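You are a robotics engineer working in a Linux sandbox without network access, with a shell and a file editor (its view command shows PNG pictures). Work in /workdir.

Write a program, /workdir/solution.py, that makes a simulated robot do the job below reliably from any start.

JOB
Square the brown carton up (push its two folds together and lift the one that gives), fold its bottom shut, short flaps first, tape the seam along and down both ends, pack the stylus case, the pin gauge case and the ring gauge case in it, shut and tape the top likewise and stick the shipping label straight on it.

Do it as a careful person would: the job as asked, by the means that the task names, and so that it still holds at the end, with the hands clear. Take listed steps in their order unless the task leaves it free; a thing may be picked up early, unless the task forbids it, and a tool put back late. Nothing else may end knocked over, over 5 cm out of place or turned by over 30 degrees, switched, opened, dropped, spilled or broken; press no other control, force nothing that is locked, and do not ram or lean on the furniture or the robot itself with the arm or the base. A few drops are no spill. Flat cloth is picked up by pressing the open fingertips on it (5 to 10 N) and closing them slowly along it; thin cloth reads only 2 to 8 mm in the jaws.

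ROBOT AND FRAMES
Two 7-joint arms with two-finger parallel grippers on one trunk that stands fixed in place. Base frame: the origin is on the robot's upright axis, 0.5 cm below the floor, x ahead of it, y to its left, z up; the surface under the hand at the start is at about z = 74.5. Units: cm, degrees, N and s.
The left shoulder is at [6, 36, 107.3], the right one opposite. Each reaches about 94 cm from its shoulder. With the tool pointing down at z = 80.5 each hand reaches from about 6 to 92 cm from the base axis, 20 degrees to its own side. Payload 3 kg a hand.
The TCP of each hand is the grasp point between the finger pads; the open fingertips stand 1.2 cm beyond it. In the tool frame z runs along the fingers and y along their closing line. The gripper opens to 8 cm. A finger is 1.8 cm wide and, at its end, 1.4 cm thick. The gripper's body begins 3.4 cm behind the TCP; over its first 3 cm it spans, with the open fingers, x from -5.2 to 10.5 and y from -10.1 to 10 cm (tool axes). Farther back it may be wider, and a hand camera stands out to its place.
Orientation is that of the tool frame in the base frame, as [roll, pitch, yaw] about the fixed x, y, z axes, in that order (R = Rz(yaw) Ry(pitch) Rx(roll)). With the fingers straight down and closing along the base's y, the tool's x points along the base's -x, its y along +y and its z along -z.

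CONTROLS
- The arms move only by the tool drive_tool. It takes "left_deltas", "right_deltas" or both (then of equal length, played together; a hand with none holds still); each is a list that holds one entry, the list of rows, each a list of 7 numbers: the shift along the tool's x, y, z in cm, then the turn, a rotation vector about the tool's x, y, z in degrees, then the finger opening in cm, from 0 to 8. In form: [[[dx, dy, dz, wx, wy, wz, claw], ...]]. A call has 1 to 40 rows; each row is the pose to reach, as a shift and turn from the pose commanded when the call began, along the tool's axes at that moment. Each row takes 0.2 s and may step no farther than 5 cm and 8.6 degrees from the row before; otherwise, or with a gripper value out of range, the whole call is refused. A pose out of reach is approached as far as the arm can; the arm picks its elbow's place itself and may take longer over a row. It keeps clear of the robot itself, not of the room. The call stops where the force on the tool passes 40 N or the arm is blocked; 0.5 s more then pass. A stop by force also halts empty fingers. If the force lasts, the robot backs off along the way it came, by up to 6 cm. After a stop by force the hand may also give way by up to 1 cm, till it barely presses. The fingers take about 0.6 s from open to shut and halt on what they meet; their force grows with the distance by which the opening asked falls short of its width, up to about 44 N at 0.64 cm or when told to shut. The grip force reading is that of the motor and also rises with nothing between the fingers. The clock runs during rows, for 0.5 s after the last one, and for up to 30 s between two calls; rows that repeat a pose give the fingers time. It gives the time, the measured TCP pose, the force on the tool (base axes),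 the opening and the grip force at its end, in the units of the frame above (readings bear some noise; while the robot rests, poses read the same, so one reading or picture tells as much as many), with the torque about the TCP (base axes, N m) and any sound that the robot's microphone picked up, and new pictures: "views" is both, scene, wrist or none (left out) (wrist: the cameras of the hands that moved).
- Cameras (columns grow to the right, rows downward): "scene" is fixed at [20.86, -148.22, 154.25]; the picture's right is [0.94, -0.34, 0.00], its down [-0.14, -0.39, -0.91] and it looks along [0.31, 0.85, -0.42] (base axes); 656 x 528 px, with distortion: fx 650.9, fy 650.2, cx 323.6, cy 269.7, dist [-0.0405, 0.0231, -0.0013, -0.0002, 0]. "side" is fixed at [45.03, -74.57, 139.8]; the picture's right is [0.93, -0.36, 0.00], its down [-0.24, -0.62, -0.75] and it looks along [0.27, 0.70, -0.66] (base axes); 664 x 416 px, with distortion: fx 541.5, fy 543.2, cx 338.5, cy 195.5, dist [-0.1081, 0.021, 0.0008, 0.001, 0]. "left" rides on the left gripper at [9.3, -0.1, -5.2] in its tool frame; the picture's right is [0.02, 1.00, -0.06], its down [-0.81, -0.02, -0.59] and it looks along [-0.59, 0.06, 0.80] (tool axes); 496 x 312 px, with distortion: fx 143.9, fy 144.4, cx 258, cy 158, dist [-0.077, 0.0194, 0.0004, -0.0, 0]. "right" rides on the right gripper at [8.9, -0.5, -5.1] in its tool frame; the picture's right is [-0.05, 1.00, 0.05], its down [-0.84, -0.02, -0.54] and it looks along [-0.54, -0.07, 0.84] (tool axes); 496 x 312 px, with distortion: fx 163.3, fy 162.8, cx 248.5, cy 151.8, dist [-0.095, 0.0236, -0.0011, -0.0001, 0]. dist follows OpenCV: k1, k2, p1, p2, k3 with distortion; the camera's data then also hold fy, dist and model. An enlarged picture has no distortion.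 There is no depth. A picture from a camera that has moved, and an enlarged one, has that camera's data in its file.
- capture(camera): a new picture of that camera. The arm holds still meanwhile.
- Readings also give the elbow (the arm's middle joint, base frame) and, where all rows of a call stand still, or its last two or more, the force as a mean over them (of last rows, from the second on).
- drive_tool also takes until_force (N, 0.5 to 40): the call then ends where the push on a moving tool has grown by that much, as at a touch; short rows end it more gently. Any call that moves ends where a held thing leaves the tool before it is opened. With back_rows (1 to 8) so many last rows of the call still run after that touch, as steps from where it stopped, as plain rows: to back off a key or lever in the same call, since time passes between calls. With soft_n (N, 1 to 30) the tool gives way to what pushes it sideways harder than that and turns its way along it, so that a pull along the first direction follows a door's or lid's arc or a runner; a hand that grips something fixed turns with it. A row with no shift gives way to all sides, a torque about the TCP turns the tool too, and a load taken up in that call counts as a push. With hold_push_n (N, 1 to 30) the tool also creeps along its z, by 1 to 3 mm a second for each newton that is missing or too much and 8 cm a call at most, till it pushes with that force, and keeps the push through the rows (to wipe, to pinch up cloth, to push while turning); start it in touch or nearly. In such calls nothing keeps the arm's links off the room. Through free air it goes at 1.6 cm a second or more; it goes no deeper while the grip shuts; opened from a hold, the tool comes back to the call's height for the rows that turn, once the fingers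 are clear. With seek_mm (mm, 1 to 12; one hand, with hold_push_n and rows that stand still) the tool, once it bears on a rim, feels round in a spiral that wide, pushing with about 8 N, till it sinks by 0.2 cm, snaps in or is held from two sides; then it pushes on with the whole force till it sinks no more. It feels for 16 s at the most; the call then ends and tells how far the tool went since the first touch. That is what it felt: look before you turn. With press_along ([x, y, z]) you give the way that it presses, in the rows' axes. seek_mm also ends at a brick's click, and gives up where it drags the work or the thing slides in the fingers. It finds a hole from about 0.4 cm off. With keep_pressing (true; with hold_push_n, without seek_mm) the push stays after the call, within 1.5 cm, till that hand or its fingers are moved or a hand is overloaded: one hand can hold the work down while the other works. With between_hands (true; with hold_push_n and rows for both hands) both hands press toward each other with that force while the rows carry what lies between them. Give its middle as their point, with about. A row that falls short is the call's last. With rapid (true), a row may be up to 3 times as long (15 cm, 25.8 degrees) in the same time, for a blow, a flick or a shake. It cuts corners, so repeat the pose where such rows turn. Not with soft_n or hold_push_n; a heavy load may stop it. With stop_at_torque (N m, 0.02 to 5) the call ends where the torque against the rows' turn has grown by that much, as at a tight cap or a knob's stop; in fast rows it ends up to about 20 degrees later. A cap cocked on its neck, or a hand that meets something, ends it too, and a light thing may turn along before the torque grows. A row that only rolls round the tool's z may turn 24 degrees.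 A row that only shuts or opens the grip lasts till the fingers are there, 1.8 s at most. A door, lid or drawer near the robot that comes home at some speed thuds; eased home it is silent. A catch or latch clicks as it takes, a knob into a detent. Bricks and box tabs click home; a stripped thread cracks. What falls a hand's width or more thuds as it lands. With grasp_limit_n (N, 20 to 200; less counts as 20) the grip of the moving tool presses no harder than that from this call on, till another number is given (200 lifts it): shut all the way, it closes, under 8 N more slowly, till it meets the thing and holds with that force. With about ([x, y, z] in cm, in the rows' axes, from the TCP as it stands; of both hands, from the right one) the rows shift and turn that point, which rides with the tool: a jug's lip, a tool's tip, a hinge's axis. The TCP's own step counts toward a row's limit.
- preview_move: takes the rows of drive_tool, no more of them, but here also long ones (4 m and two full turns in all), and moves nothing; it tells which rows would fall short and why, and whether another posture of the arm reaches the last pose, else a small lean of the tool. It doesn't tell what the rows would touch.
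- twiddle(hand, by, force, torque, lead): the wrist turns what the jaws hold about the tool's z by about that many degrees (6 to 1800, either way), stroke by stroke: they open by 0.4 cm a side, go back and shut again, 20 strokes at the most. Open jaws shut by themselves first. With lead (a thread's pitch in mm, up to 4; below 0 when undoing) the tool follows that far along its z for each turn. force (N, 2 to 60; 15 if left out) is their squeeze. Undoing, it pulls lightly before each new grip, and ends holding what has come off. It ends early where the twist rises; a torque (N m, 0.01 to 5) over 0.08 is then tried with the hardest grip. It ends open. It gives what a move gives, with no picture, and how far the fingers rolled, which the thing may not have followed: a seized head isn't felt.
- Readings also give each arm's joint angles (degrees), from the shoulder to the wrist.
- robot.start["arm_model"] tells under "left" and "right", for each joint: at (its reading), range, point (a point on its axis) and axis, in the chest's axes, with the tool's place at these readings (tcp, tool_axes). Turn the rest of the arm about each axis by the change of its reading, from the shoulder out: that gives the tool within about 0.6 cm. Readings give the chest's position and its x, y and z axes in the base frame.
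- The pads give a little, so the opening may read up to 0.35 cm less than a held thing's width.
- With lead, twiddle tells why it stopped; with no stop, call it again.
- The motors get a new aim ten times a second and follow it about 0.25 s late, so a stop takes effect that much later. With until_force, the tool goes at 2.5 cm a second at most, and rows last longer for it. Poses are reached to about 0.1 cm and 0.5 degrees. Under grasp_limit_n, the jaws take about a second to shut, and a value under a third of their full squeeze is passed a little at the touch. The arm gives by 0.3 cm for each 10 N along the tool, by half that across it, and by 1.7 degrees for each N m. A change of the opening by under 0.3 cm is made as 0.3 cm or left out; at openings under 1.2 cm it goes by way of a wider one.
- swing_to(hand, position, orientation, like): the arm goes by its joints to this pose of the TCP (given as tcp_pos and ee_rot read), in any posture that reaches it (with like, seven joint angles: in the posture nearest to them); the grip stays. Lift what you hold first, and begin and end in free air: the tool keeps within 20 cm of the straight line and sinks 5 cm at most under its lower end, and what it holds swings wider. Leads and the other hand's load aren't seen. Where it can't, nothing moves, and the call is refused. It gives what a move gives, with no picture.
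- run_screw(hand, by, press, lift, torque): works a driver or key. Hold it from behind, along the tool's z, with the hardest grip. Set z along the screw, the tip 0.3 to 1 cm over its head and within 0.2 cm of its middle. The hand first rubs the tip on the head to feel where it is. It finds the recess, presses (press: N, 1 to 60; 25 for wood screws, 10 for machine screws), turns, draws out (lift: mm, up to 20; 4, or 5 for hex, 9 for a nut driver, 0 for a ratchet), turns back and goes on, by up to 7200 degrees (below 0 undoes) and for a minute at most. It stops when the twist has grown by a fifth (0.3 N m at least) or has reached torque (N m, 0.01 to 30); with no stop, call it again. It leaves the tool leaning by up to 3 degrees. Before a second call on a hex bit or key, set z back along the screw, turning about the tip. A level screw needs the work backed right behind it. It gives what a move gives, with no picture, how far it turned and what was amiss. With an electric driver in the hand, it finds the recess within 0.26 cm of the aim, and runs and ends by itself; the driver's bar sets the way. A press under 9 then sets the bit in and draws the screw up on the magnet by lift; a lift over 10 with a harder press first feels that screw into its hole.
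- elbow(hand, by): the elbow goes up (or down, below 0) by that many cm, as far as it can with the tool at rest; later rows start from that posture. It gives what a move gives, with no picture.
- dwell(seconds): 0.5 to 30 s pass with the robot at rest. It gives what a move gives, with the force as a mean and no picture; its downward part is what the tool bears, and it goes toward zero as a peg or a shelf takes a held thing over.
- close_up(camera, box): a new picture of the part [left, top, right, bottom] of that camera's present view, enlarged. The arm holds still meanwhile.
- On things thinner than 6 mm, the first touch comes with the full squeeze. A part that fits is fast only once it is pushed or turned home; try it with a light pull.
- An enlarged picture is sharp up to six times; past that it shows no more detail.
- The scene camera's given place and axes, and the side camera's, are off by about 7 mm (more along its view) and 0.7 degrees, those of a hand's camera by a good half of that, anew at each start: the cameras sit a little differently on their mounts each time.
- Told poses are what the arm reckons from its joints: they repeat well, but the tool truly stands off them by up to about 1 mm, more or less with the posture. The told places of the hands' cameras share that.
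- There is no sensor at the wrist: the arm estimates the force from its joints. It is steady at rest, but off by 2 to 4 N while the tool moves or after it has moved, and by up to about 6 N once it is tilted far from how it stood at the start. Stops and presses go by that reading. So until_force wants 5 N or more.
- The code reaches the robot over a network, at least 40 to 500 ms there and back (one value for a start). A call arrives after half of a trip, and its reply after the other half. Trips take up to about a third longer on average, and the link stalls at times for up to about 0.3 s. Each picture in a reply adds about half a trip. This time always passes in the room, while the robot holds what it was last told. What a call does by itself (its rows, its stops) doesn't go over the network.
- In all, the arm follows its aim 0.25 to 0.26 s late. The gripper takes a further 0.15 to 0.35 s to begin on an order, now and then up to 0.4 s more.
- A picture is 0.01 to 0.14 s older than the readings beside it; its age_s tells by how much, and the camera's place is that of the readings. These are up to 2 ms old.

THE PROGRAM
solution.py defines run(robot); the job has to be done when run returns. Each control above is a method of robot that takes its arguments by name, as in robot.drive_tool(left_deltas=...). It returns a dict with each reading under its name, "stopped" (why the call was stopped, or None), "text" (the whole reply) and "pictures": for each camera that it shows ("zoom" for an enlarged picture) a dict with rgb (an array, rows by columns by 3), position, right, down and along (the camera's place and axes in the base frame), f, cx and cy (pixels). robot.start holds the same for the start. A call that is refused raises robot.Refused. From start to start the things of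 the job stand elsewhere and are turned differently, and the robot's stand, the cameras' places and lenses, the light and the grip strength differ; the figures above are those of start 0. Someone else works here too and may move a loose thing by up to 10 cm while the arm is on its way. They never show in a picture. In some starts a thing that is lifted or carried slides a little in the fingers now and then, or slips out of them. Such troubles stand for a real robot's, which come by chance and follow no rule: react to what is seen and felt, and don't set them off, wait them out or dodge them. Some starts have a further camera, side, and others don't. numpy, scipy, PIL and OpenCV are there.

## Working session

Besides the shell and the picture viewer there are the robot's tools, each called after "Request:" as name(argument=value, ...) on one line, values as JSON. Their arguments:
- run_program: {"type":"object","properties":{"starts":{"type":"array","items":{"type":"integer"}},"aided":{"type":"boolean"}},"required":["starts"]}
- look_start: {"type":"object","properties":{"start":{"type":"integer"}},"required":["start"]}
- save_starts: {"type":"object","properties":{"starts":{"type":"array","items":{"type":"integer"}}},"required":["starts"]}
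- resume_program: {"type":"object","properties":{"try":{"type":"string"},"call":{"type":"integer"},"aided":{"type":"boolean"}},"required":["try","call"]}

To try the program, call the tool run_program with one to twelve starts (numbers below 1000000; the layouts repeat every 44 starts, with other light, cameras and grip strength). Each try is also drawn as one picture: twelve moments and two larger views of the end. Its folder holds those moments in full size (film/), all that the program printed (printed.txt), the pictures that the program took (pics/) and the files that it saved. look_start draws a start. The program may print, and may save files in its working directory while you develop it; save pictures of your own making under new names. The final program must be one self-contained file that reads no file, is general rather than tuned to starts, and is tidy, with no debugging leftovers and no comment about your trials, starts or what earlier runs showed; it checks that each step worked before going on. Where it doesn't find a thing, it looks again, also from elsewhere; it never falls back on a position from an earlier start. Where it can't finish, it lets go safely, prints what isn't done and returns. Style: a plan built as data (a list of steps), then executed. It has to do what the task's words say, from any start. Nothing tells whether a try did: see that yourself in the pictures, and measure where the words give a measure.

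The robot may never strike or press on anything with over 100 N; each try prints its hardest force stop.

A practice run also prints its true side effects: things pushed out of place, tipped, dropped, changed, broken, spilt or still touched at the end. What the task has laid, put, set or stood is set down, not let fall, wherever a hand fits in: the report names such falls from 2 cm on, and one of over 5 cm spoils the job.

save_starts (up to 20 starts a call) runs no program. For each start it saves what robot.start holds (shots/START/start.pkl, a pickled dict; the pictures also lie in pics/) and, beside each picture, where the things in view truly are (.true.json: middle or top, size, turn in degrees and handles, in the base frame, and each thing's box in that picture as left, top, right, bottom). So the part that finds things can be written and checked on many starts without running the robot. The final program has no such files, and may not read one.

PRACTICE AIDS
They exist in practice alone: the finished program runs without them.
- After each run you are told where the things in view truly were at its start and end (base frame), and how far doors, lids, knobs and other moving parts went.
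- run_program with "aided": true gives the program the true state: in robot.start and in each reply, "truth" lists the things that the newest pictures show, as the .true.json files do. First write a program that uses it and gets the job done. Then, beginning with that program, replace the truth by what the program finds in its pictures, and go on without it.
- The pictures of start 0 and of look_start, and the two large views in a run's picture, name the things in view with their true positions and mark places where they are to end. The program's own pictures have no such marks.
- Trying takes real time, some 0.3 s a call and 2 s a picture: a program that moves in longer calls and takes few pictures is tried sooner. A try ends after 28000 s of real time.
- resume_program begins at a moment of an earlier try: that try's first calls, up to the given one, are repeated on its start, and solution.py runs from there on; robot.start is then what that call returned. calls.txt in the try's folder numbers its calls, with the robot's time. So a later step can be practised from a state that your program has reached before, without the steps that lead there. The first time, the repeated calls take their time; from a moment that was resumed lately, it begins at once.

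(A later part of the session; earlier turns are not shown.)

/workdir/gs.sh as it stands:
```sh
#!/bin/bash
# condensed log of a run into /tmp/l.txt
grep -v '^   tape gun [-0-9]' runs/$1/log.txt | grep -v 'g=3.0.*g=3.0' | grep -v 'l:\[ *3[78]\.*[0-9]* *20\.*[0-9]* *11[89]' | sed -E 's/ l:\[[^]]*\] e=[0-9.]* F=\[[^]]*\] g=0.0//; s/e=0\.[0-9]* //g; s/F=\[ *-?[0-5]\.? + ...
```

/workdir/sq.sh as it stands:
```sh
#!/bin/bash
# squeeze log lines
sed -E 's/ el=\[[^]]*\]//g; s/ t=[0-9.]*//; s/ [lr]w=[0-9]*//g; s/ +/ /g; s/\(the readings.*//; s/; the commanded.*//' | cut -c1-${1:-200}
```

Request:
run_program(starts=[91,103,104,110,111,112,113,114,115,116,117,118])

```text
start 91: the program ran to its end; ended at 1098 s after 444 calls; force stops 0; side effects: none; picture: runs/130_start91/film.png
truly, at the start (base frame, cm): brown carton middle [58.8, -8.5, 74.4], turned 116.0 degrees; stylus case middle [60.1, 24.7, 75.5], turned -117.0 degrees; brown carton inside top [62.6, -6.6, 81.7], turned 116.0 degrees; pin gauge case middle [52.3, 19.6, 75.7], turned 112.0 degrees; ring gauge case middle [83.9, 13.7, 75.8], turned -46.0 degrees; shipping label middle [82.6, 29.8, 81.8], turned -47.0 degrees; brown carton left top flap middle [52.7, -14.3, 75.1], turned to 0.0 degrees (shut 90.0, open 0.0); brown carton left wall middle [59.9, -10.7, 75.1], turned to 2.0 degrees (shut 90.0, open 0.0); brown carton front top flap middle [51.3, -12.2, 74.4], turned to 0.0 degrees (shut 90.0, open 0.0); brown carton left bottom flap middle [67.2, -7.2, 75.1], turned to 0.0 degrees (shut 90.0, open 0.0); brown carton front bottom flap middle [66.4, -4.7, 74.4], turned to 0.0 degrees (shut 90.0, open 0.0); red tape gun middle [75.9, -32.4, 77.2], turned 52.0 degrees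; brown carton back top flap middle [45.0, 0.6, 75.3], turned to 0.0 degrees (shut 90.0, open 0.0); brown carton back wall middle [52.6, 4.3, 75.3], turned to 178.0 degrees (shut 90.0, open 0.0); brown carton back bottom flap middle [60.1, 8.0, 75.3], turned to 0.0 degrees (shut 90.0, open 0.0); brown carton right top flap middle [44.2, 3.0, 74.7], turned to -0.0 degrees (shut 90.0, open 0.0)
truly, at the end (base frame, cm): brown carton middle [60.4, -12.3, 79.2], turned -175.0 degrees; stylus case middle [65.1, -5.2, 76.2], turned 94.0 degrees; brown carton inside top [59.8, -5.0, 75.0], turned -175.0 degrees; pin gauge case middle [54.8, -7.3, 76.4], turned -79.0 degrees; ring gauge case middle [60.6, -5.1, 77.3], turned -86.0 degrees; shipping label middle [59.1, -7.3, 84.2], turned -86.0 degrees; brown carton back top flap middle [59.4, -1.3, 84.0], turned to 90.3 degrees (shut 90.0, open 0.0); brown carton right top flap middle [53.6, -5.5, 83.6], turned to 89.9 degrees (shut 90.0, open 0.0); brown carton front top flap middle [60.1, -8.6, 84.0], turned to 90.3 degrees (shut 90.0, open 0.0); brown carton back wall middle [59.1, 2.3, 79.2], turned to 90.3 degrees (shut 90.0, open 0.0)
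truly, parts that move: brown carton left top flap turns from 90 (shut) to 0 (open) degrees: 0 at the start, -140.6 to 109.3 on the way, 89.9 at the end; brown carton left wall turns from 90 (shut) to 0 (open) degrees: 2 at the start, 2 to 134.4 on the way, 89.7 at the end; brown carton front top flap turns from 90 (shut) to 0 (open) degrees: 0 at the start, -138.1 to 90.3 on the way, 90.3 at the end; brown carton left bottom flap turns from 90 (shut) to 0 (open) degrees: 0 at the start, 0 to 107.9 on the way, 89.7 at the end; brown carton front bottom flap turns from 90 (shut) to 0 (open) degrees: 0 at the start, 0 to 90.3 on the way, 90 at the end; brown carton back top flap turns from 90 (shut) to 0 (open) degrees: 0 at the start, -140 to 90.4 on the way, 90.3 at the end; brown carton back wall turns from 90 (shut) to 0 (open) degrees: 178 at the start, 45.6 to 178 on the way, 90.3 at the end; brown carton back bottom flap turns from 90 (shut) to 0 (open) degrees: 0 at the start, 0 to 90.3 on the way, 90 at the end

start 103: the program ran to its end; ended at 1280 s after 529 calls; force stops 1, the hardest at 40 N; side effects: none; picture: runs/130_start103/film.png
truly, at the start (base frame, cm): stylus case middle [50.5, -2.0, 75.1], turned -35.0 degrees; brown carton inside top [62.0, -14.7, 80.6], turned -133.0 degrees; pin gauge case middle [67.5, 15.6, 75.3], turned 57.0 degrees; ring gauge case middle [66.6, 6.3, 75.4], turned -123.0 degrees; shipping label middle [86.3, 14.2, 81.4], turned -117.0 degrees; brown carton back wall middle [56.1, -26.6, 74.9], turned to 178.0 degrees (shut 90.0, open 0.0); brown carton right wall middle [54.1, -28.8, 74.3], turned to 2.0 degrees (shut 90.0, open 0.0); brown carton back top flap middle [61.8, -32.0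, 74.9], turned to 0.0 degrees (shut 90.0, open 0.0); brown carton right top flap middle [59.5, -33.9, 74.3], turned to -0.0 degrees (shut 90.0, open 0.0); brown carton back bottom flap middle [50.5, -21.2, 74.9], turned to 0.0 degrees (shut 90.0, open 0.0); brown carton right bottom flap middle [48.7, -23.7, 74.3], turned to -0.0 degrees (shut 90.0, open 0.0); yellow lead plug middle [60.1, 40.8, 74.6], turned -117.0 degrees; brown carton front top flap middle [70.6, -22.8, 74.0], turned to 0.0 degrees (shut 90.0, open 0.0); brown carton left wall middle [66.9, -15.2, 74.7], turned to 2.0 degrees (shut 90.0, open 0.0); brown carton front bottom flap middle [59.2, -12.0, 74.0], turned to 0.0 degrees (shut 90.0, open 0.0); brown carton left top flap middle [72.3, -20.3, 74.7], turned to 0.0 degrees (shut 90.0, open 0.0)
truly, at the end (base frame, cm): brown carton middle [59.3, -10.4, 78.6], turned -168.0 degrees; stylus case middle [62.7, -2.5, 75.8], turned 105.0 degrees; brown carton inside top [58.0, -4.0, 74.6], turned -168.0 degrees; pin gauge case middle [52.8, -4.1, 76.0], turned -95.0 degrees; ring gauge case middle [59.1, -6.4, 75.9], turned -76.0 degrees; shipping label middle [58.2, -5.6, 83.4], turned -79.0 degrees; brown carton right top flap middle [51.8, -5.3, 82.8], turned to 90.0 degrees (shut 90.0, open 0.0); brown carton back top flap middle [57.2, -0.8, 83.2], turned to 90.3 degrees (shut 90.0, open 0.0); brown carton front top flap middle [58.6, -7.2, 83.2], turned to 90.3 degrees (shut 90.0, open 0.0); brown carton back wall middle [56.6, 2.4, 78.6], turned to 90.3 degrees (shut 90.0, open 0.0); brown carton right wall middle [48.6, -5.9, 78.6], turned to 89.7 degrees (shut 90.0, open 0.0)
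truly, parts that move: brown carton back wall turns from 90 (shut) to 0 (open) degrees: 178 at the start, 45 to 178 on the way, 90.3 at the end; brown carton right wall turns from 90 (shut) to 0 (open) degrees: 2 at the start, 2 to 135 on the way, 89.7 at the end; brown carton back top flap turns from 90 (shut) to 0 (open) degrees: 0 at the start, -139.1 to 90.4 on the way, 90.3 at the end; brown carton right top flap turns from 90 (shut) to 0 (open) degrees: -0 at the start, -138.7 to 109.2 on the way, 90 at the end; brown carton back bottom flap turns from 90 (shut) to 0 (open) degrees: 0 at the start, -1.1 to 90.4 on the way, 90 at the end; brown carton right bottom flap turns from 90 (shut) to 0 (open) degrees: -0 at the start, -3.8 to 110.7 on the way, 89.6 at the end; brown carton front top flap turns from 90 (shut) to 0 (open) degrees: 0 at the start, -139.1 to 90.4 on the way, 90.3 at the end; brown carton left wall turns from 90 (shut) to 0 (open) degrees: 2 at the start, 2 to 135 on the way, 89.7 at the end
Could not clear room for the work: stopped in row 28 (left hand): the held thing left the tool; the commanded pose is now the measured one.
Could not put the tape gun back: swing_to was refused: it found no way there; nothing moved.
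Could not put the tape gun back: stopped in row 7 (right hand): the held thing left the tool; the commanded pose is now the measured one.

start 104: the program ran to its end; ended at 1135 s after 434 calls; force stops 0; side effects: none; picture: runs/130_start104/film.png
truly, at the start (base frame, cm): stylus case middle [53.8, 7.0, 75.7], turned -9.0 degrees; brown carton inside top [72.7, -5.8, 82.4], turned -176.0 degrees; pin gauge case middle [66.2, 27.3, 75.9], turned 84.0 degrees; ring gauge case middle [78.8, 11.3, 76.0], turned 79.0 degrees; shipping label middle [82.6, 28.7, 82.0], turned -56.0 degrees; brown carton back top flap middle [58.5, -19.3, 75.6], turned to 0.0 degrees (shut 90.0, open 0.0); brown carton back wall middle [57.9, -10.8, 75.6], turned to 178.0 degrees (shut 90.0, open 0.0); brown carton front top flap middle [73.5, -18.3, 74.7], turned to 0.0 degrees (shut 90.0, open 0.0); brown carton left top flap middle [75.6, -17.8, 75.3], turned to 0.0 degrees (shut 90.0, open 0.0); brown carton right wall middle [55.8, -11.0, 74.9], turned to 2.0 degrees (shut 90.0, open 0.0); brown carton left wall middle [75.0, -9.7, 75.3], turned to 2.0 degrees (shut 90.0, open 0.0); brown carton back bottom flap middle [57.4, -2.4, 75.6], turned to 0.0 degrees (shut 90.0, open 0.0); red tape gun middle [79.1, -41.0, 77.4], turned 6.0 degrees; brown carton right bottom flap middle [55.3, -2.9, 74.9], turned to -0.0 degrees (shut 90.0, open 0.0); brown carton front bottom flap middle [72.4, -1.4, 74.7], turned to 0.0 degrees (shut 90.0, open 0.0); brown carton left bottom flap middle [74.5, -1.6, 75.3], turned to 0.0 degrees (shut 90.0, open 0.0)
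truly, at the end (base frame, cm): brown carton middle [60.9, -13.8, 79.3], turned -175.0 degrees; stylus case middle [66.4, -6.5, 76.5], turned 76.0 degrees; brown carton inside top [60.2, -6.1, 75.3], turned -175.0 degrees; pin gauge case middle [55.1, -6.6, 76.7], turned -81.0 degrees; ring gauge case middle [59.6, -2.7, 76.6], turned 96.0 degrees; shipping label middle [59.6, -8.8, 84.2], turned -85.0 degrees; brown carton back top flap middle [59.9, -2.3, 84.0], turned to 90.2 degrees (shut 90.0, open 0.0); brown carton front top flap middle [60.6, -10.0, 84.0], turned to 90.2 degrees (shut 90.0, open 0.0); brown carton right top flap middle [54.3, -6.6, 83.6], turned to 89.9 degrees (shut 90.0, open 0.0); brown carton back wall middle [59.5, 1.6, 79.3], turned to 90.2 degrees (shut 90.0, open 0.0)
truly, parts that move: brown carton back top flap turns from 90 (shut) to 0 (open) degrees: 0 at the start, -138.3 to 90.3 on the way, 90.2 at the end; brown carton back wall turns from 90 (shut) to 0 (open) degrees: 178 at the start, 45.3 to 178 on the way, 90.2 at the end; brown carton front top flap turns from 90 (shut) to 0 (open) degrees: 0 at the start, -136.8 to 90.3 on the way, 90.2 at the end; brown carton left top flap turns from 90 (shut) to 0 (open) degrees: 0 at the start, -138.5 to 107.8 on the way, 89.9 at the end; brown carton right wall turns from 90 (shut) to 0 (open) degrees: 2 at the start, 2 to 134.7 on the way, 89.8 at the end; brown carton left wall turns from 90 (shut) to 0 (open) degrees: 2 at the start, 2 to 134.7 on the way, 89.8 at the end; brown carton back bottom flap turns from 90 (shut) to 0 (open) degrees: 0 at the start, 0 to 90.3 on the way, 90 at the end; brown carton right bottom flap turns from 90 (shut) to 0 (open) degrees: -0 at the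 start, -3.7 to 106.1 on the way, 89.7 at the end

start 110: the program ran to its end; ended at 1240 s after 524 calls; force stops 0; side effects: none; picture: runs/130_start110/film.png
truly, at the start (base frame, cm): brown carton middle [58.2, -10.5, 73.7], turned -82.0 degrees; stylus case middle [40.1, 20.8, 74.9], turned -40.0 degrees; brown carton inside top [54.3, -11.0, 80.3], turned -82.0 degrees; pin gauge case middle [67.1, 10.6, 75.1], turned 1.0 degrees; ring gauge case middle [55.0, 7.5, 75.2], turned 37.0 degrees; shipping label middle [70.3, 23.7, 81.1], turned -77.0 degrees; brown carton back wall middle [60.0, -23.1, 74.5], turned to 178.0 degrees (shut 90.0, open 0.0); brown carton right wall middle [60.3, -25.8, 73.9], turned to 2.0 degrees (shut 90.0, open 0.0); brown carton back bottom flap middle [52.2, -24.2, 74.5], turned to 0.0 degrees (shut 90.0, open 0.0); brown carton right bottom flap middle [53.0, -26.8, 73.9], turned to -0.0 degrees (shut 90.0, open 0.0); brown carton back top flap middle [67.7, -22.0, 74.5], turned to 0.0 degrees (shut 90.0, open 0.0); brown carton right top flap middle [67.7, -24.7, 73.9], turned to -0.0 degrees (shut 90.0, open 0.0); brown carton front bottom flap middle [50.5, -11.6, 73.7], turned to 0.0 degrees (shut 90.0, open 0.0); red tape gun middle [63.7, -45.7, 76.4], turned -11.0 degrees; label feeder middle [72.8, 24.3, 77.3], turned -77.0 degrees; brown carton left wall middle [57.8, -7.9, 74.3], turned to 2.0 degrees (shut 90.0, open 0.0)
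truly, at the end (base frame, cm): brown carton middle [56.7, 0.7, 78.3], turned 12.0 degrees; stylus case middle [62.3, -4.7, 75.6], turned 96.0 degrees; brown carton inside top [58.1, -5.7, 74.3], turned 12.0 degrees; pin gauge case middle [51.5, -6.1, 75.8], turned 102.0 degrees; ring gauge case middle [57.7, -3.3, 75.7], turned 97.0 degrees; shipping label middle [58.7, -7.3, 83.0], turned -78.0 degrees; brown carton left top flap middle [52.2, -6.9, 82.5], turned to 90.0 degrees (shut 90.0, open 0.0); brown carton front top flap middle [57.4, -2.5, 82.8], turned to 90.3 degrees (shut 90.0, open 0.0); brown carton back top flap middle [58.8, -9.0, 82.8], turned to 90.4 degrees (shut 90.0, open 0.0); brown carton left wall middle [49.1, -7.6, 78.3], turned to 89.7 degrees (shut 90.0, open 0.0)
truly, parts that move: brown carton back wall turns from 90 (shut) to 0 (open) degrees: 178 at the start, 48.7 to 178 on the way, 90.3 at the end; brown carton right wall turns from 90 (shut) to 0 (open) degrees: 2 at the start, 2 to 131.3 on the way, 89.7 at the end; brown carton back bottom flap turns from 90 (shut) to 0 (open) degrees: 0 at the start, -1.1 to 90.4 on the way, 90 at the end; brown carton right bottom flap turns from 90 (shut) to 0 (open) degrees: -0 at the start, -3.3 to 110.1 on the way, 89.6 at the end; brown carton back top flap turns from 90 (shut) to 0 (open) degrees: 0 at the start, -137.1 to 90.4 on the way, 90.4 at the end; brown carton right top flap turns from 90 (shut) to 0 (open) degrees: -0 at the start, -139.2 to 109.3 on the way, 90 at the end; brown carton front bottom flap turns from 90 (shut) to 0 (open) degrees: 0 at the start, 0 to 90.4 on the way, 90 at the end; brown carton left wall turns from 90 (shut) to 0 (open) degrees: 2 at the start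, 2 to 131.3 on the way, 89.7 at the end
Could not tape the top: the right hand feels nothing where it should.

start 111: the program ran to its end; ended at 1856 s after 778 calls; force stops 0; side effects: none; picture: runs/130_start111/film.png
truly, at the start (base frame, cm): brown carton middle [62.7, -23.7, 74.5], turned -130.0 degrees; stylus case middle [70.0, -4.7, 75.6], turned -153.0 degrees; brown carton inside top [59.4, -21.0, 81.3], turned -130.0 degrees; pin gauge case middle [55.8, 17.5, 75.8], turned 160.0 degrees; ring gauge case middle [59.0, 4.0, 75.9], turned -70.0 degrees; shipping label middle [82.3, 19.3, 81.8], turned -59.0 degrees; brown carton back bottom flap middle [47.8, -28.6, 75.3], turned to 0.0 degrees (shut 90.0, open 0.0); brown carton right bottom flap middle [45.8, -31.7, 74.7], turned to -0.0 degrees (shut 90.0, open 0.0); brown carton back wall middle [54.2, -33.9, 75.3], turned to 178.0 degrees (shut 90.0, open 0.0); brown carton right wall middle [51.8, -36.7, 74.7], turned to 2.0 degrees (shut 90.0, open 0.0); brown carton back top flap middle [60.5, -39.2, 75.3], turned to 0.0 degrees (shut 90.0, open 0.0); brown carton right top flap middle [57.9, -41.8, 74.7], turned to -0.0 degrees (shut 90.0, open 0.0); brown carton front bottom flap middle [56.3, -18.4, 74.5], turned to 0.0 degrees (shut 90.0, open 0.0); brown carton left bottom flap middle [59.0, -15.8, 75.1], turned to 0.0 degrees (shut 90.0, open 0.0); brown carton left wall middle [65.0, -20.9, 75.1], turned to 2.0 degrees (shut 90.0, open 0.0); brown carton front top flap middle [69.0, -29.0, 74.5], turned to 0.0 degrees (shut 90.0, open 0.0)
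truly, at the end (base frame, cm): brown carton middle [61.8, -12.5, 79.4], turned 176.0 degrees; stylus case middle [67.7, -5.7, 76.3], turned -95.0 degrees; brown carton inside top [62.3, -5.7, 75.1], turned 176.0 degrees; pin gauge case middle [57.4, -5.6, 76.5], turned -96.0 degrees; ring gauge case middle [62.5, -6.2, 76.2], turned 178.0 degrees; shipping label middle [60.9, -7.7, 84.4], turned -94.0 degrees; brown carton right top flap middle [55.2, -5.2, 83.8], turned to 89.9 degrees (shut 90.0, open 0.0); brown carton front top flap middle [62.1, -9.1, 84.2], turned to 90.2 degrees (shut 90.0, open 0.0); brown carton back top flap middle [62.5, -2.3, 84.2], turned to 90.2 degrees (shut 90.0, open 0.0); brown carton back wall middle [62.7, 1.1, 79.4], turned to 90.3 degrees (shut 90.0, open 0.0); brown carton right wall middle [51.8, -5.0, 79.4], turned to 89.7 degrees (shut 90.0, open 0.0)
truly, parts that move: brown carton back bottom flap turns from 90 (shut) to 0 (open) degrees: 0 at the start, 0 to 90.3 on the way, 90 at the end; brown carton right bottom flap turns from 90 (shut) to 0 (open) degrees: -0 at the start, -4.3 to 110.2 on the way, 89.7 at the end; brown carton back wall turns from 90 (shut) to 0 (open) degrees: 178 at the start, 45 to 178 on the way, 90.3 at the end; brown carton right wall turns from 90 (shut) to 0 (open) degrees: 2 at the start, 2 to 135 on the way, 89.7 at the end; brown carton back top flap turns from 90 (shut) to 0 (open) degrees: 0 at the start, -135.9 to 90.4 on the way, 90.2 at the end; brown carton right top flap turns from 90 (shut) to 0 (open) degrees: -0 at the start, -136.9 to 109.3 on the way, 89.9 at the end; brown carton front bottom flap turns from 90 (shut) to 0 (open) degrees: 0 at the start, -1.3 to 90.4 on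 the way, 90 at the end; brown carton left bottom flap turns from 90 (shut) to 0 (open) degrees: 0 at the start, 0 to 103.9 on the way, 89.7 at the end
Could not tape the bottom: stopped in row 4 (right hand): the held thing left the tool; the commanded pose is now the measured one.
Could not tape the bottom: stopped in row 4 (right hand): the held thing left the tool; the commanded pose is now the measured one.
Could not tape the bottom: stopped in row 4 (right hand): the held thing left the tool; the commanded pose is now the measured one.
Could not tape the bottom: the tape has not run from end to end.
Could not tape the bottom: the tape does not stick.
Could not tape the top: the tape has not run from end to end.
Could not tape the top: the tape has not run from end to end.

start 112: the program ran to its end; ended at 1073 s after 460 calls; force stops 0; side effects: none; picture: runs/130_start112/film.png
truly, at the start (base frame, cm): brown carton middle [57.6, -20.1, 73.2], turned -111.0 degrees; stylus case middle [54.5, 2.7, 74.3], turned -138.0 degrees; brown carton inside top [53.7, -18.6, 80.9], turned -111.0 degrees; pin gauge case middle [78.5, 5.3, 74.5], turned -26.0 degrees; ring gauge case middle [56.5, 21.2, 74.6], turned 90.0 degrees; shipping label middle [74.1, 23.2, 80.6], turned -99.0 degrees; brown carton back top flap middle [60.2, -37.1, 74.1], turned to 0.0 degrees (shut 90.0, open 0.0); brown carton right top flap middle [59.2, -38.7, 73.5], turned to -0.0 degrees (shut 90.0, open 0.0); brown carton back wall middle [52.2, -34.0, 74.1], turned to 178.0 degrees (shut 90.0, open 0.0); label feeder middle [76.6, 22.8, 76.8], turned -99.0 degrees; brown carton right wall middle [51.5, -35.8, 73.5], turned to 2.0 degrees (shut 90.0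, open 0.0); red tape gun middle [69.8, -48.6, 75.9], turned 1.0 degrees; brown carton back bottom flap middle [44.2, -31.0, 74.1], turned to 0.0 degrees (shut 90.0, open 0.0); brown carton front top flap middle [65.6, -23.2, 73.2], turned to 0.0 degrees (shut 90.0, open 0.0); brown carton left top flap middle [65.9, -21.3, 73.9], turned to 0.0 degrees (shut 90.0, open 0.0); brown carton right bottom flap middle [43.9, -32.8, 73.5], turned to -0.0 degrees (shut 90.0, open 0.0)
truly, at the end (base frame, cm): brown carton middle [61.3, -17.3, 78.0], turned -170.0 degrees; stylus case middle [64.8, -8.2, 75.0], turned -83.0 degrees; brown carton inside top [60.0, -9.8, 73.8], turned -170.0 degrees; ring gauge case middle [60.2, -7.8, 75.3], turned -169.0 degrees; shipping label middle [60.0, -12.4, 82.9], turned -80.0 degrees; brown carton back top flap middle [59.3, -5.9, 82.7], turned to 90.2 degrees (shut 90.0, open 0.0); brown carton right top flap middle [54.4, -10.7, 82.3], turned to 90.0 degrees (shut 90.0, open 0.0); brown carton front top flap middle [60.6, -13.5, 82.7], turned to 90.3 degrees (shut 90.0, open 0.0); brown carton back wall middle [58.7, -2.2, 78.0], turned to 90.1 degrees (shut 90.0, open 0.0); brown carton right wall middle [50.6, -11.3, 78.0], turned to 89.9 degrees (shut 90.0, open 0.0)
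truly, parts that move: brown carton back top flap turns from 90 (shut) to 0 (open) degrees: 0 at the start, -139.5 to 90.3 on the way, 90.2 at the end; brown carton right top flap turns from 90 (shut) to 0 (open) degrees: -0 at the start, -138.4 to 108.8 on the way, 90 at the end; brown carton back wall turns from 90 (shut) to 0 (open) degrees: 178 at the start, 45 to 178 on the way, 90.1 at the end; brown carton right wall turns from 90 (shut) to 0 (open) degrees: 2 at the start, 2 to 135 on the way, 89.9 at the end; brown carton back bottom flap turns from 90 (shut) to 0 (open) degrees: 0 at the start, 0 to 90.3 on the way, 90 at the end; brown carton front top flap turns from 90 (shut) to 0 (open) degrees: 0 at the start, -137.8 to 90.3 on the way, 90.3 at the end; brown carton left top flap turns from 90 (shut) to 0 (open) degrees: 0 at the start, -140.2 to 109.1 on the way, 90 at the end; brown carton right bottom flap turns from 90 (shut) to 0 (open) degrees: -0 at the start, -3.8 to 109.2 on the way, 89.7 at the end
Could not tape the top: stopped in row 6 (right hand): the held thing left the tool; the commanded pose is now the measured one.

start 113: the program ran to its end; ended at 412 s after 209 calls; force stops 0; side effects: none; picture: runs/130_start113/film.png
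truly, at the start (base frame, cm): brown carton middle [62.0, -30.7, 75.2], turned -123.0 degrees; stylus case middle [55.2, -8.5, 76.4], turned 59.0 degrees; brown carton inside top [58.2, -28.3, 82.2], turned -123.0 degrees; pin gauge case middle [70.7, -10.8, 76.6], turned 136.0 degrees; ring gauge case middle [51.6, 10.0, 76.7], turned 138.0 degrees; shipping label middle [77.3, 6.3, 82.5], turned -117.0 degrees; brown carton back bottom flap middle [47.3, -37.7, 76.0], turned to 0.0 degrees (shut 90.0, open 0.0); brown carton right bottom flap middle [46.2, -40.0, 75.4], turned to -0.0 degrees (shut 90.0, open 0.0); brown carton back wall middle [54.6, -42.3, 76.0], turned to 178.0 degrees (shut 90.0, open 0.0); brown carton front bottom flap middle [54.7, -26.0, 75.2], turned to 0.0 degrees (shut 90.0, open 0.0); brown carton left bottom flap middle [56.4, -24.1, 75.8], turned to 0.0 degrees (shut 90.0, open 0.0); brown carton left wall middle [63.3, -28.5, 75.8], turned to 2.0 degrees (shut 90.0, open 0.0); brown carton back top flap middle [61.8, -46.9, 76.0], turned to 0.0 degrees (shut 90.0, open 0.0); yellow lead plug middle [64.4, 26.9, 75.7], turned -160.0 degrees; brown carton front top flap middle [69.2, -35.3, 75.2], turned to 0.0 degrees (shut 90.0, open 0.0); brown carton left top flap middle [70.3, -33.0, 75.8], turned to 0.0 degrees (shut 90.0, open 0.0)
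truly, at the end (base frame, cm): brown carton middle [54.4, -5.2, 87.1], turned 6.0 degrees; stylus case middle [52.2, 39.9, 76.4], turned 149.0 degrees; brown carton inside top [53.7, 1.9, 91.6], turned 6.0 degrees; pin gauge case middle [35.9, -64.4, 76.6], turned 47.0 degrees; ring gauge case middle [50.0, 56.0, 76.7], turned 78.0 degrees; shipping label middle [77.3, 6.3, 82.5], turned -117.0 degrees
truly, parts that move: brown carton back bottom flap turns from 90 (shut) to 0 (open) degrees: 0 at the start, -0.6 to 87.5 on the way, 49.2 at the end; brown carton right bottom flap turns from 90 (shut) to 0 (open) degrees: -0 at the start, -4.1 to 109.1 on the way, 86.9 at the end; brown carton back wall turns from 90 (shut) to 0 (open) degrees: 178 at the start, 45 to 178 on the way, 90.5 at the end; brown carton front bottom flap turns from 90 (shut) to 0 (open) degrees: 0 at the start, -1.5 to 88.2 on the way, 46.4 at the end; brown carton left bottom flap turns from 90 (shut) to 0 (open) degrees: 0 at the start, 0 to 110 on the way, 86.6 at the end; brown carton left wall turns from 90 (shut) to 0 (open) degrees: 2 at the start, 2 to 135 on the way, 89.5 at the end; brown carton back top flap turns from 90 (shut) to 0 (open) degrees: 0 at the start, -0.7 to 1.4 on the way, 1.4 at the end; brown carton front top flap turns from 90 (shut) to 0 (open) degrees: 0 at the start, -0.3 to 1.4 on the way, 0.1 at the end
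Could not fold the long bottom flaps: the carton does not stand as it should.
Could not step back: the carton does not stand as it should.
Could not step back: the carton does not stand as it should.
Could not step back: the carton does not stand as it should.
Not done: fold the long bottom flaps; tape the bottom; put the tape gun back; turn the carton over; spread the top flaps; pack the stylus case; pack the pin gauge case; pack the ring gauge case; raise the top flaps; fold the short top flaps; fold the long top flaps; tape the top; put the tape gun back; peel the label off the feeder; stick the label on; press the label down; take the hands clear.

start 114: the program ran to its end; ended at 1168 s after 472 calls; force stops 1, the hardest at 40 N; side effects: none; picture: runs/130_start114/film.png
truly, at the start (base frame, cm): brown carton middle [49.2, -24.6, 73.4], turned -29.0 degrees; stylus case middle [58.0, -3.1, 74.6], turned 149.0 degrees; brown carton inside top [47.3, -28.0, 81.0], turned -29.0 degrees; pin gauge case middle [74.2, -7.5, 74.8], turned -27.0 degrees; ring gauge case middle [65.8, 9.9, 74.9], turned -70.0 degrees; shipping label middle [77.6, 3.6, 80.8], turned -94.0 degrees; brown carton back bottom flap middle [58.0, -39.0, 74.3], turned to 0.0 degrees (shut 90.0, open 0.0); brown carton back wall middle [62.0, -31.8, 74.3], turned to 178.0 degrees (shut 90.0, open 0.0); brown carton right bottom flap middle [59.5, -39.4, 73.7], turned to -0.0 degrees (shut 90.0, open 0.0); brown carton back top flap middle [66.1, -24.6, 74.3], turned to 0.0 degrees (shut 90.0, open 0.0); brown carton front bottom flap middle [45.1, -31.8, 73.4], turned to 0.0 degrees (shut 90.0, open 0.0); brown carton left bottom flap middle [44.0, -30.7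, 74.1], turned to 0.0 degrees (shut 90.0, open 0.0); brown carton right top flap middle [67.2, -25.7, 73.7], turned to -0.0 degrees (shut 90.0, open 0.0); brown carton left wall middle [47.9, -23.9, 74.1], turned to 2.0 degrees (shut 90.0, open 0.0); brown carton left top flap middle [51.7, -17.0, 74.1], turned to 0.0 degrees (shut 90.0, open 0.0); brown carton front top flap middle [53.2, -17.4, 73.4], turned to 0.0 degrees (shut 90.0, open 0.0)
truly, at the end (base frame, cm): brown carton middle [55.7, -4.1, 77.9], turned 1.0 degrees; stylus case middle [62.0, -12.2, 75.3], turned -94.0 degrees; brown carton inside top [55.9, -11.7, 74.0], turned 1.0 degrees; pin gauge case middle [50.9, -10.6, 75.5], turned 91.0 degrees; ring gauge case middle [57.2, -9.6, 75.6], turned -1.0 degrees; shipping label middle [56.0, -14.4, 82.6], turned -88.0 degrees; brown carton front top flap middle [55.8, -7.9, 82.4], turned to 90.2 degrees (shut 90.0, open 0.0); brown carton back top flap middle [56.0, -15.5, 82.4], turned to 90.3 degrees (shut 90.0, open 0.0); brown carton left top flap middle [50.6, -11.8, 82.0], turned to 89.9 degrees (shut 90.0, open 0.0); brown carton back wall middle [56.1, -19.2, 77.9], turned to 90.2 degrees (shut 90.0, open 0.0)
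truly, parts that move: brown carton back bottom flap turns from 90 (shut) to 0 (open) degrees: 0 at the start, -1.8 to 90.3 on the way, 90 at the end; brown carton back wall turns from 90 (shut) to 0 (open) degrees: 178 at the start, 45 to 178 on the way, 90.2 at the end; brown carton right bottom flap turns from 90 (shut) to 0 (open) degrees: -0 at the start, -3 to 107.6 on the way, 89.7 at the end; brown carton back top flap turns from 90 (shut) to 0 (open) degrees: 0 at the start, -137.7 to 90.3 on the way, 90.3 at the end; brown carton front bottom flap turns from 90 (shut) to 0 (open) degrees: 0 at the start, -0.5 to 90.3 on the way, 90 at the end; brown carton left bottom flap turns from 90 (shut) to 0 (open) degrees: 0 at the start, 0 to 109.7 on the way, 89.7 at the end; brown carton right top flap turns from 90 (shut) to 0 (open) degrees: -0 at the start, -139.4 to 108.8 on the way, 89.9 at the end; brown carton left wall turns from 90 (shut) to 0 (open) degrees: 2 at the start, 2 to 135 on the way, 89.8 at the end

start 115: the program ran to its end; ended at 1111 s after 450 calls; force stops 0; side effects: none; picture: runs/130_start115/film.png
truly, at the start (base frame, cm): brown carton middle [68.8, -16.5, 74.9], turned -108.0 degrees; stylus case middle [59.3, 0.3, 76.1], turned -2.0 degrees; brown carton inside top [65.0, -15.3, 82.1], turned -108.0 degrees; pin gauge case middle [80.2, 1.3, 76.3], turned -54.0 degrees; ring gauge case middle [59.2, 11.7, 76.4], turned -139.0 degrees; shipping label middle [82.3, 14.2, 82.2], turned -86.0 degrees; brown carton back bottom flap middle [56.6, -27.4, 75.8], turned to 0.0 degrees (shut 90.0, open 0.0); brown carton right bottom flap middle [56.4, -29.3, 75.1], turned to -0.0 degrees (shut 90.0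, open 0.0); brown carton back wall middle [64.4, -30.0, 75.8], turned to 178.0 degrees (shut 90.0, open 0.0); brown carton front bottom flap middle [61.0, -14.0, 74.9], turned to 0.0 degrees (shut 90.0, open 0.0); brown carton left bottom flap middle [62.0, -12.3, 75.5], turned to 0.0 degrees (shut 90.0, open 0.0); brown carton left wall middle [69.4, -14.7, 75.5], turned to 2.0 degrees (shut 90.0, open 0.0); brown carton back top flap middle [72.2, -32.5, 75.8], turned to 0.0 degrees (shut 90.0, open 0.0); brown carton front top flap middle [76.6, -19.0, 74.9], turned to 0.0 degrees (shut 90.0, open 0.0); brown carton left top flap middle [76.8, -17.2, 75.5], turned to 0.0 degrees (shut 90.0, open 0.0); label feeder middle [84.9, 14.4, 78.5], turned -86.0 degrees
truly, at the end (base frame, cm): brown carton middle [61.6, -17.1, 79.4], turned -165.0 degrees; stylus case middle [66.2, -8.7, 76.8], turned 99.0 degrees; brown carton inside top [59.8, -10.1, 75.5], turned -165.0 degrees; pin gauge case middle [54.8, -9.7, 77.0], turned 105.0 degrees; ring gauge case middle [59.6, -7.1, 78.1], turned -75.0 degrees; shipping label middle [60.5, -12.4, 84.2], turned -75.0 degrees; brown carton back top flap middle [58.8, -6.6, 84.0], turned to 90.2 degrees (shut 90.0, open 0.0); brown carton right top flap middle [54.5, -11.5, 83.6], turned to 90.0 degrees (shut 90.0, open 0.0); brown carton front top flap middle [60.7, -13.6, 84.0], turned to 90.3 degrees (shut 90.0, open 0.0); brown carton back wall middle [57.9, -3.1, 79.4], turned to 90.3 degrees (shut 90.0, open 0.0); brown carton right wall middle [51.0, -12.4, 79.4], turned to 89.7 degrees (shut 90.0, open 0.0)
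truly, parts that move: brown carton back bottom flap turns from 90 (shut) to 0 (open) degrees: 0 at the start, 0 to 90.3 on the way, 90 at the end; brown carton right bottom flap turns from 90 (shut) to 0 (open) degrees: -0 at the start, -3.3 to 109.4 on the way, 89.7 at the end; brown carton back wall turns from 90 (shut) to 0 (open) degrees: 178 at the start, 45 to 178 on the way, 90.3 at the end; brown carton front bottom flap turns from 90 (shut) to 0 (open) degrees: 0 at the start, 0 to 90.4 on the way, 90 at the end; brown carton left bottom flap turns from 90 (shut) to 0 (open) degrees: 0 at the start, 0 to 109.4 on the way, 89.7 at the end; brown carton left wall turns from 90 (shut) to 0 (open) degrees: 2 at the start, 2 to 135 on the way, 89.7 at the end; brown carton back top flap turns from 90 (shut) to 0 (open) degrees: 0 at the start, -138.6 to 90.4 on the way, 90.2 at the end; brown carton front top flap turns from 90 (shut) to 0 (open) degrees: 0 at the start, -138.8 to 90.3 on the way, 90.3 at the end

start 116: the program ran to its end; ended at 1102 s after 449 calls; force stops 0; side effects: none; picture: runs/130_start116/film.png
truly, at the start (base frame, cm): brown carton middle [61.8, -11.2, 74.2], turned -54.0 degrees; stylus case middle [64.8, 12.1, 75.4], turned 169.0 degrees; brown carton inside top [58.7, -13.4, 81.3], turned -54.0 degrees; pin gauge case middle [49.1, 8.3, 75.6], turned 11.0 degrees; ring gauge case middle [46.2, 20.8, 75.7], turned -165.0 degrees; shipping label middle [65.4, 26.3, 81.6], turned -52.0 degrees; label feeder middle [67.4, 27.9, 77.8], turned -52.0 degrees; brown carton back bottom flap middle [63.4, -27.0, 75.1], turned to 0.0 degrees (shut 90.0, open 0.0); brown carton left bottom flap middle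 [54.2, -13.5, 74.9], turned to 0.0 degrees (shut 90.0, open 0.0); brown carton front bottom flap middle [55.3, -15.8, 74.2], turned to 0.0 degrees (shut 90.0, open 0.0); brown carton back wall middle [69.8, -22.3, 75.1], turned to 178.0 degrees (shut 90.0, open 0.0); brown carton right bottom flap middle [65.2, -28.8, 74.5], turned to -0.0 degrees (shut 90.0, open 0.0); brown carton left wall middle [60.3, -9.1, 74.9], turned to 2.0 degrees (shut 90.0, open 0.0); yellow lead plug middle [64.5, 44.3, 74.8], turned 154.0 degrees; brown carton right wall middle [71.3, -24.4, 74.5], turned to 2.0 degrees (shut 90.0, open 0.0); brown carton back top flap middle [76.3, -17.7, 75.1], turned to 0.0 degrees (shut 90.0, open 0.0)
truly, at the end (base frame, cm): brown carton middle [58.2, -4.3, 78.7], turned 15.0 degrees; stylus case middle [65.1, -11.0, 76.1], turned -77.0 degrees; brown carton inside top [60.1, -11.1, 74.8], turned 15.0 degrees; pin gauge case middle [55.3, -11.7, 76.3], turned 105.0 degrees; ring gauge case middle [59.7, -8.4, 76.2], turned -75.0 degrees; shipping label middle [60.2, -13.2, 83.3], turned -75.0 degrees; brown carton left top flap middle [54.2, -12.7, 82.7], turned to 89.9 degrees (shut 90.0, open 0.0); brown carton front top flap middle [59.1, -7.7, 83.1], turned to 90.3 degrees (shut 90.0, open 0.0); brown carton back top flap middle [61.0, -14.6, 83.1], turned to 90.3 degrees (shut 90.0, open 0.0); brown carton left wall middle [50.8, -13.7, 78.7], turned to 89.9 degrees (shut 90.0, open 0.0)
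truly, parts that move: brown carton back bottom flap turns from 90 (shut) to 0 (open) degrees: 0 at the start, -0.2 to 90.4 on the way, 90 at the end; brown carton left bottom flap turns from 90 (shut) to 0 (open) degrees: 0 at the start, 0 to 110 on the way, 89.7 at the end; brown carton front bottom flap turns from 90 (shut) to 0 (open) degrees: 0 at the start, 0 to 90.3 on the way, 90 at the end; brown carton back wall turns from 90 (shut) to 0 (open) degrees: 178 at the start, 45 to 178 on the way, 90.1 at the end; brown carton right bottom flap turns from 90 (shut) to 0 (open) degrees: -0 at the start, -3.4 to 108.1 on the way, 89.7 at the end; brown carton left wall turns from 90 (shut) to 0 (open) degrees: 2 at the start, 2 to 135 on the way, 89.9 at the end; brown carton right wall turns from 90 (shut) to 0 (open) degrees: 2 at the start, 2 to 135 on the way, 89.9 at the end; brown carton back top flap turns from 90 (shut) to 0 (open) degrees: 0 at the start, -137.3 to 90.3 on the way, 90.3 at the end

start 117: the program ran to its end; ended at 1186 s after 524 calls; force stops 0; side effects: none; picture: runs/130_start117/film.png
truly, at the start (base frame, cm): brown carton middle [58.7, -16.5, 73.7], turned -103.0 degrees; stylus case middle [79.1, 3.3, 74.8], turned -15.0 degrees; brown carton inside top [54.2, -15.5, 80.9], turned -103.0 degrees; pin gauge case middle [63.8, 1.5, 75.0], turned -24.0 degrees; ring gauge case middle [61.3, 10.8, 75.1], turned 149.0 degrees; shipping label middle [87.7, 13.6, 81.1], turned -89.0 degrees; brown carton back bottom flap middle [47.1, -28.3, 74.6], turned to 0.0 degrees (shut 90.0, open 0.0); brown carton back wall middle [55.6, -30.2, 74.6], turned to 178.0 degrees (shut 90.0, open 0.0); brown carton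 right bottom flap middle [47.0, -30.3, 74.0], turned to -0.0 degrees (shut 90.0, open 0.0); brown carton right wall middle [55.2, -32.2, 74.0], turned to 2.0 degrees (shut 90.0, open 0.0); brown carton front bottom flap middle [50.2, -14.6, 73.7], turned to 0.0 degrees (shut 90.0, open 0.0); brown carton back top flap middle [64.1, -32.1, 74.6], turned to 0.0 degrees (shut 90.0, open 0.0); brown carton left bottom flap middle [51.0, -12.7, 74.4], turned to 0.0 degrees (shut 90.0, open 0.0); brown carton left wall middle [59.1, -14.6, 74.4], turned to 2.0 degrees (shut 90.0, open 0.0); brown carton front top flap middle [67.2, -18.4, 73.7], turned to 0.0 degrees (shut 90.0, open 0.0); brown carton left top flap middle [67.3, -16.4, 74.4], turned to 0.0 degrees (shut 90.0, open 0.0)
truly, at the end (base frame, cm): brown carton middle [62.1, -15.0, 78.9], turned -169.0 degrees; stylus case middle [66.2, -7.6, 75.5], turned 98.0 degrees; brown carton inside top [60.7, -8.0, 74.3], turned -169.0 degrees; pin gauge case middle [56.2, -9.9, 75.7], turned 107.0 degrees; ring gauge case middle [62.0, -7.7, 76.6], turned -172.0 degrees; shipping label middle [61.2, -10.2, 84.3], turned -79.0 degrees; brown carton back top flap middle [59.9, -4.4, 84.0], turned to 90.3 degrees (shut 90.0, open 0.0); brown carton right top flap middle [55.2, -9.1, 83.7], turned to 90.0 degrees (shut 90.0, open 0.0); brown carton front top flap middle [61.4, -11.5, 84.0], turned to 90.3 degrees (shut 90.0, open 0.0); red tape gun middle [59.1, -50.8, 76.5], turned 33.0 degrees; brown carton back wall middle [59.2, -0.9, 78.9], turned to 90.2 degrees (shut 90.0, open 0.0); brown carton right wall middle [51.7, -9.8, 78.9], turned to 89.8 degrees (shut 90.0, open 0.0)
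truly, parts that move: brown carton back bottom flap turns from 90 (shut) to 0 (open) degrees: 0 at the start, 0 to 90.3 on the way, 90 at the end; brown carton back wall turns from 90 (shut) to 0 (open) degrees: 178 at the start, 45 to 178 on the way, 90.2 at the end; brown carton right bottom flap turns from 90 (shut) to 0 (open) degrees: -0 at the start, -4 to 106.9 on the way, 89.7 at the end; brown carton right wall turns from 90 (shut) to 0 (open) degrees: 2 at the start, 2 to 135 on the way, 89.8 at the end; brown carton front bottom flap turns from 90 (shut) to 0 (open) degrees: 0 at the start, -1.6 to 90.3 on the way, 90 at the end; brown carton back top flap turns from 90 (shut) to 0 (open) degrees: 0 at the start, -138.5 to 90.4 on the way, 90.3 at the end; brown carton left bottom flap turns from 90 (shut) to 0 (open) degrees: 0 at the start, 0 to 108.4 on the way, 89.7 at the end; brown carton left wall turns from 90 (shut) to 0 (open) degrees: 2 at the start, 2 to 135 on the way, 89.8 at the end
Could not clear room for the work: stopped in row 15 (left hand): the held thing left the tool; the commanded pose is now the measured one.
Could not clear room for the work: stopped in row 1 (left hand): the held thing left the tool; the commanded pose is now the measured one.
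Could not pack the pin gauge case: stopped in row 4 (left hand): the held thing left the tool; the commanded pose is now the measured one.

start 118: the program ran to its end; ended at 1218 s after 506 calls; force stops 0; side effects: none; picture: runs/130_start118/film.png
truly, at the start (base frame, cm): brown carton middle [74.2, -23.1, 73.9], turned -108.0 degrees; stylus case middle [53.8, -1.0, 75.1], turned -159.0 degrees; brown carton inside top [70.2, -21.8, 81.1], turned -108.0 degrees; pin gauge case middle [72.3, -1.9, 75.3], turned 102.0 degrees; ring gauge case middle [60.1, 21.2, 75.4], turned -81.0 degrees; shipping label middle [75.2, 14.2, 81.3], turned -93.0 degrees; label feeder middle [77.8, 14.1, 77.5], turned -93.0 degrees; brown carton back bottom flap middle [61.9, -33.9, 74.8], turned to 0.0 degrees (shut 90.0, open 0.0); brown carton right bottom flap middle [61.3, -37.2, 74.2], turned to -0.0 degrees (shut 90.0, open 0.0); brown carton back wall middle [70.0, -36.5, 74.8], turned to 178.0 degrees (shut 90.0, open 0.0); brown carton right wall middle [69.0, -39.7, 74.2], turned to 2.0 degrees (shut 90.0, open 0.0); brown carton front bottom flap middle [66.2, -20.5, 73.9], turned to 0.0 degrees (shut 90.0, open 0.0); yellow lead plug middle [63.7, 41.1, 74.4], turned 157.0 degrees; brown carton left bottom flap middle [67.6, -17.4, 74.5], turned to 0.0 degrees (shut 90.0, open 0.0); brown carton back top flap middle [78.1, -39.0, 74.8], turned to 0.0 degrees (shut 90.0, open 0.0); brown carton right top flap middle [76.7, -42.1, 74.2], turned to -0.0 degrees (shut 90.0, open 0.0)
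truly, at the end (base frame, cm): brown carton middle [63.2, -16.4, 78.8], turned -171.0 degrees; stylus case middle [56.6, -9.7, 75.8], turned 97.0 degrees; brown carton inside top [62.1, -9.3, 74.5], turned -171.0 degrees; pin gauge case middle [66.6, -6.4, 76.0], turned 100.0 degrees; ring gauge case middle [61.9, -11.6, 75.8], turned -173.0 degrees; shipping label middle [61.3, -11.7, 83.9], turned -82.0 degrees; brown carton right top flap middle [55.2, -10.3, 83.3], turned to 90.0 degrees (shut 90.0, open 0.0); brown carton back top flap middle [61.6, -5.7, 83.7], turned to 90.3 degrees (shut 90.0, open 0.0); brown carton front top flap middle [62.6, -12.9, 83.7], turned to 90.3 degrees (shut 90.0, open 0.0); brown carton back wall middle [61.0, -2.1, 78.8], turned to 90.1 degrees (shut 90.0, open 0.0); brown carton right wall middle [51.7, -10.8, 78.8], turned to 89.9 degrees (shut 90.0, open 0.0)
truly, parts that move: brown carton back bottom flap turns from 90 (shut) to 0 (open) degrees: 0 at the start, -0.3 to 90.5 on the way, 90 at the end; brown carton right bottom flap turns from 90 (shut) to 0 (open) degrees: -0 at the start, -4.2 to 109.3 on the way, 89.7 at the end; brown carton back wall turns from 90 (shut) to 0 (open) degrees: 178 at the start, 45 to 178 on the way, 90.1 at the end; brown carton right wall turns from 90 (shut) to 0 (open) degrees: 2 at the start, 2 to 135 on the way, 89.9 at the end; brown carton front bottom flap turns from 90 (shut) to 0 (open) degrees: 0 at the start, 0 to 90.2 on the way, 90 at the end; brown carton left bottom flap turns from 90 (shut) to 0 (open) degrees: 0 at the start, 0 to 110.3 on the way, 89.7 at the end; brown carton back top flap turns from 90 (shut) to 0 (open) degrees: 0 at the start, -136.7 to 90.4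 on the way, 90.3 at the end; brown carton right top flap turns from 90 (shut) to 0 (open) degrees: -0 at the start, -140.4 to 109.4 on the way, 90 at the end
Could not clear room for the work: stopped in row 5 (left hand): the held thing left the tool; the commanded pose is now the measured one.
Could not tape the bottom: stopped in row 9 (right hand): the held thing left the tool; the commanded pose is now the measured one.
Could not tape the top: a long flap has not gone down.
```

```bash
cd /workdir && ls runs/130_start113 | head -50 && ./gs.sh runs/130_start113 && tail -40 /tmp/l.txt | cut -c1-220; wc -l src/*.py
```

```text
calls.txt
film
film.png
fit_012_carton.jpg
fit_014_carton.jpg
fit_016_carton.jpg
fit_018_carton.jpg
fit_020_carton.jpg
fit_022_carton.jpg
fit_029_tape.jpg
fit_030_tape.jpg
fit_031_label.jpg
fit_032_label.jpg
fit_033_label.jpg
fit_034_label.jpg
fit_035_pin.jpg
fit_036_pin.jpg
fit_037_stylus.jpg
fit_038_stylus.jpg
fit_039_stylus.jpg
fit_040_stylus.jpg
fit_041_stylus.jpg
fit_042_stylus.jpg
fit_043_stylus.jpg
fit_044_stylus.jpg
fit_045_ring.jpg
fit_046_ring.jpg
fit_049_stylus.jpg
fit_061_ring.jpg
fit_073_pin.jpg
fit_084_carton.jpg
fit_085_carton.jpg
fit_092_carton.jpg
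fit_093_carton.jpg
fit_110_carton.jpg
fit_111_carton.jpg
fit_120_carton.jpg
fit_121_carton.jpg
fit_129_carton.jpg
fit_130_carton.jpg
fit_139_carton.jpg
fit_140_carton.jpg
fit_160_carton.jpg
fit_161_carton.jpg
fit_163_carton.jpg
fit_164_carton.jpg
fit_167_carton.jpg
fit_168_carton.jpg
fit_175_carton.jpg
fit_176_carton.jpg
0
   139 src/10_geom.py
   171 src/20_rig.py
   150 src/25_shapes.py
   222 src/30_vision.py
   152 src/40_find.py
   289 src/45_ways.py
   118 src/50_bench.py
   490 src/60_job.py
   432 src/70_steps.py
    61 src/90_plan.py
  2224 totalgrep: runs/runs/130_start113/log.txt: No such file or directory
```

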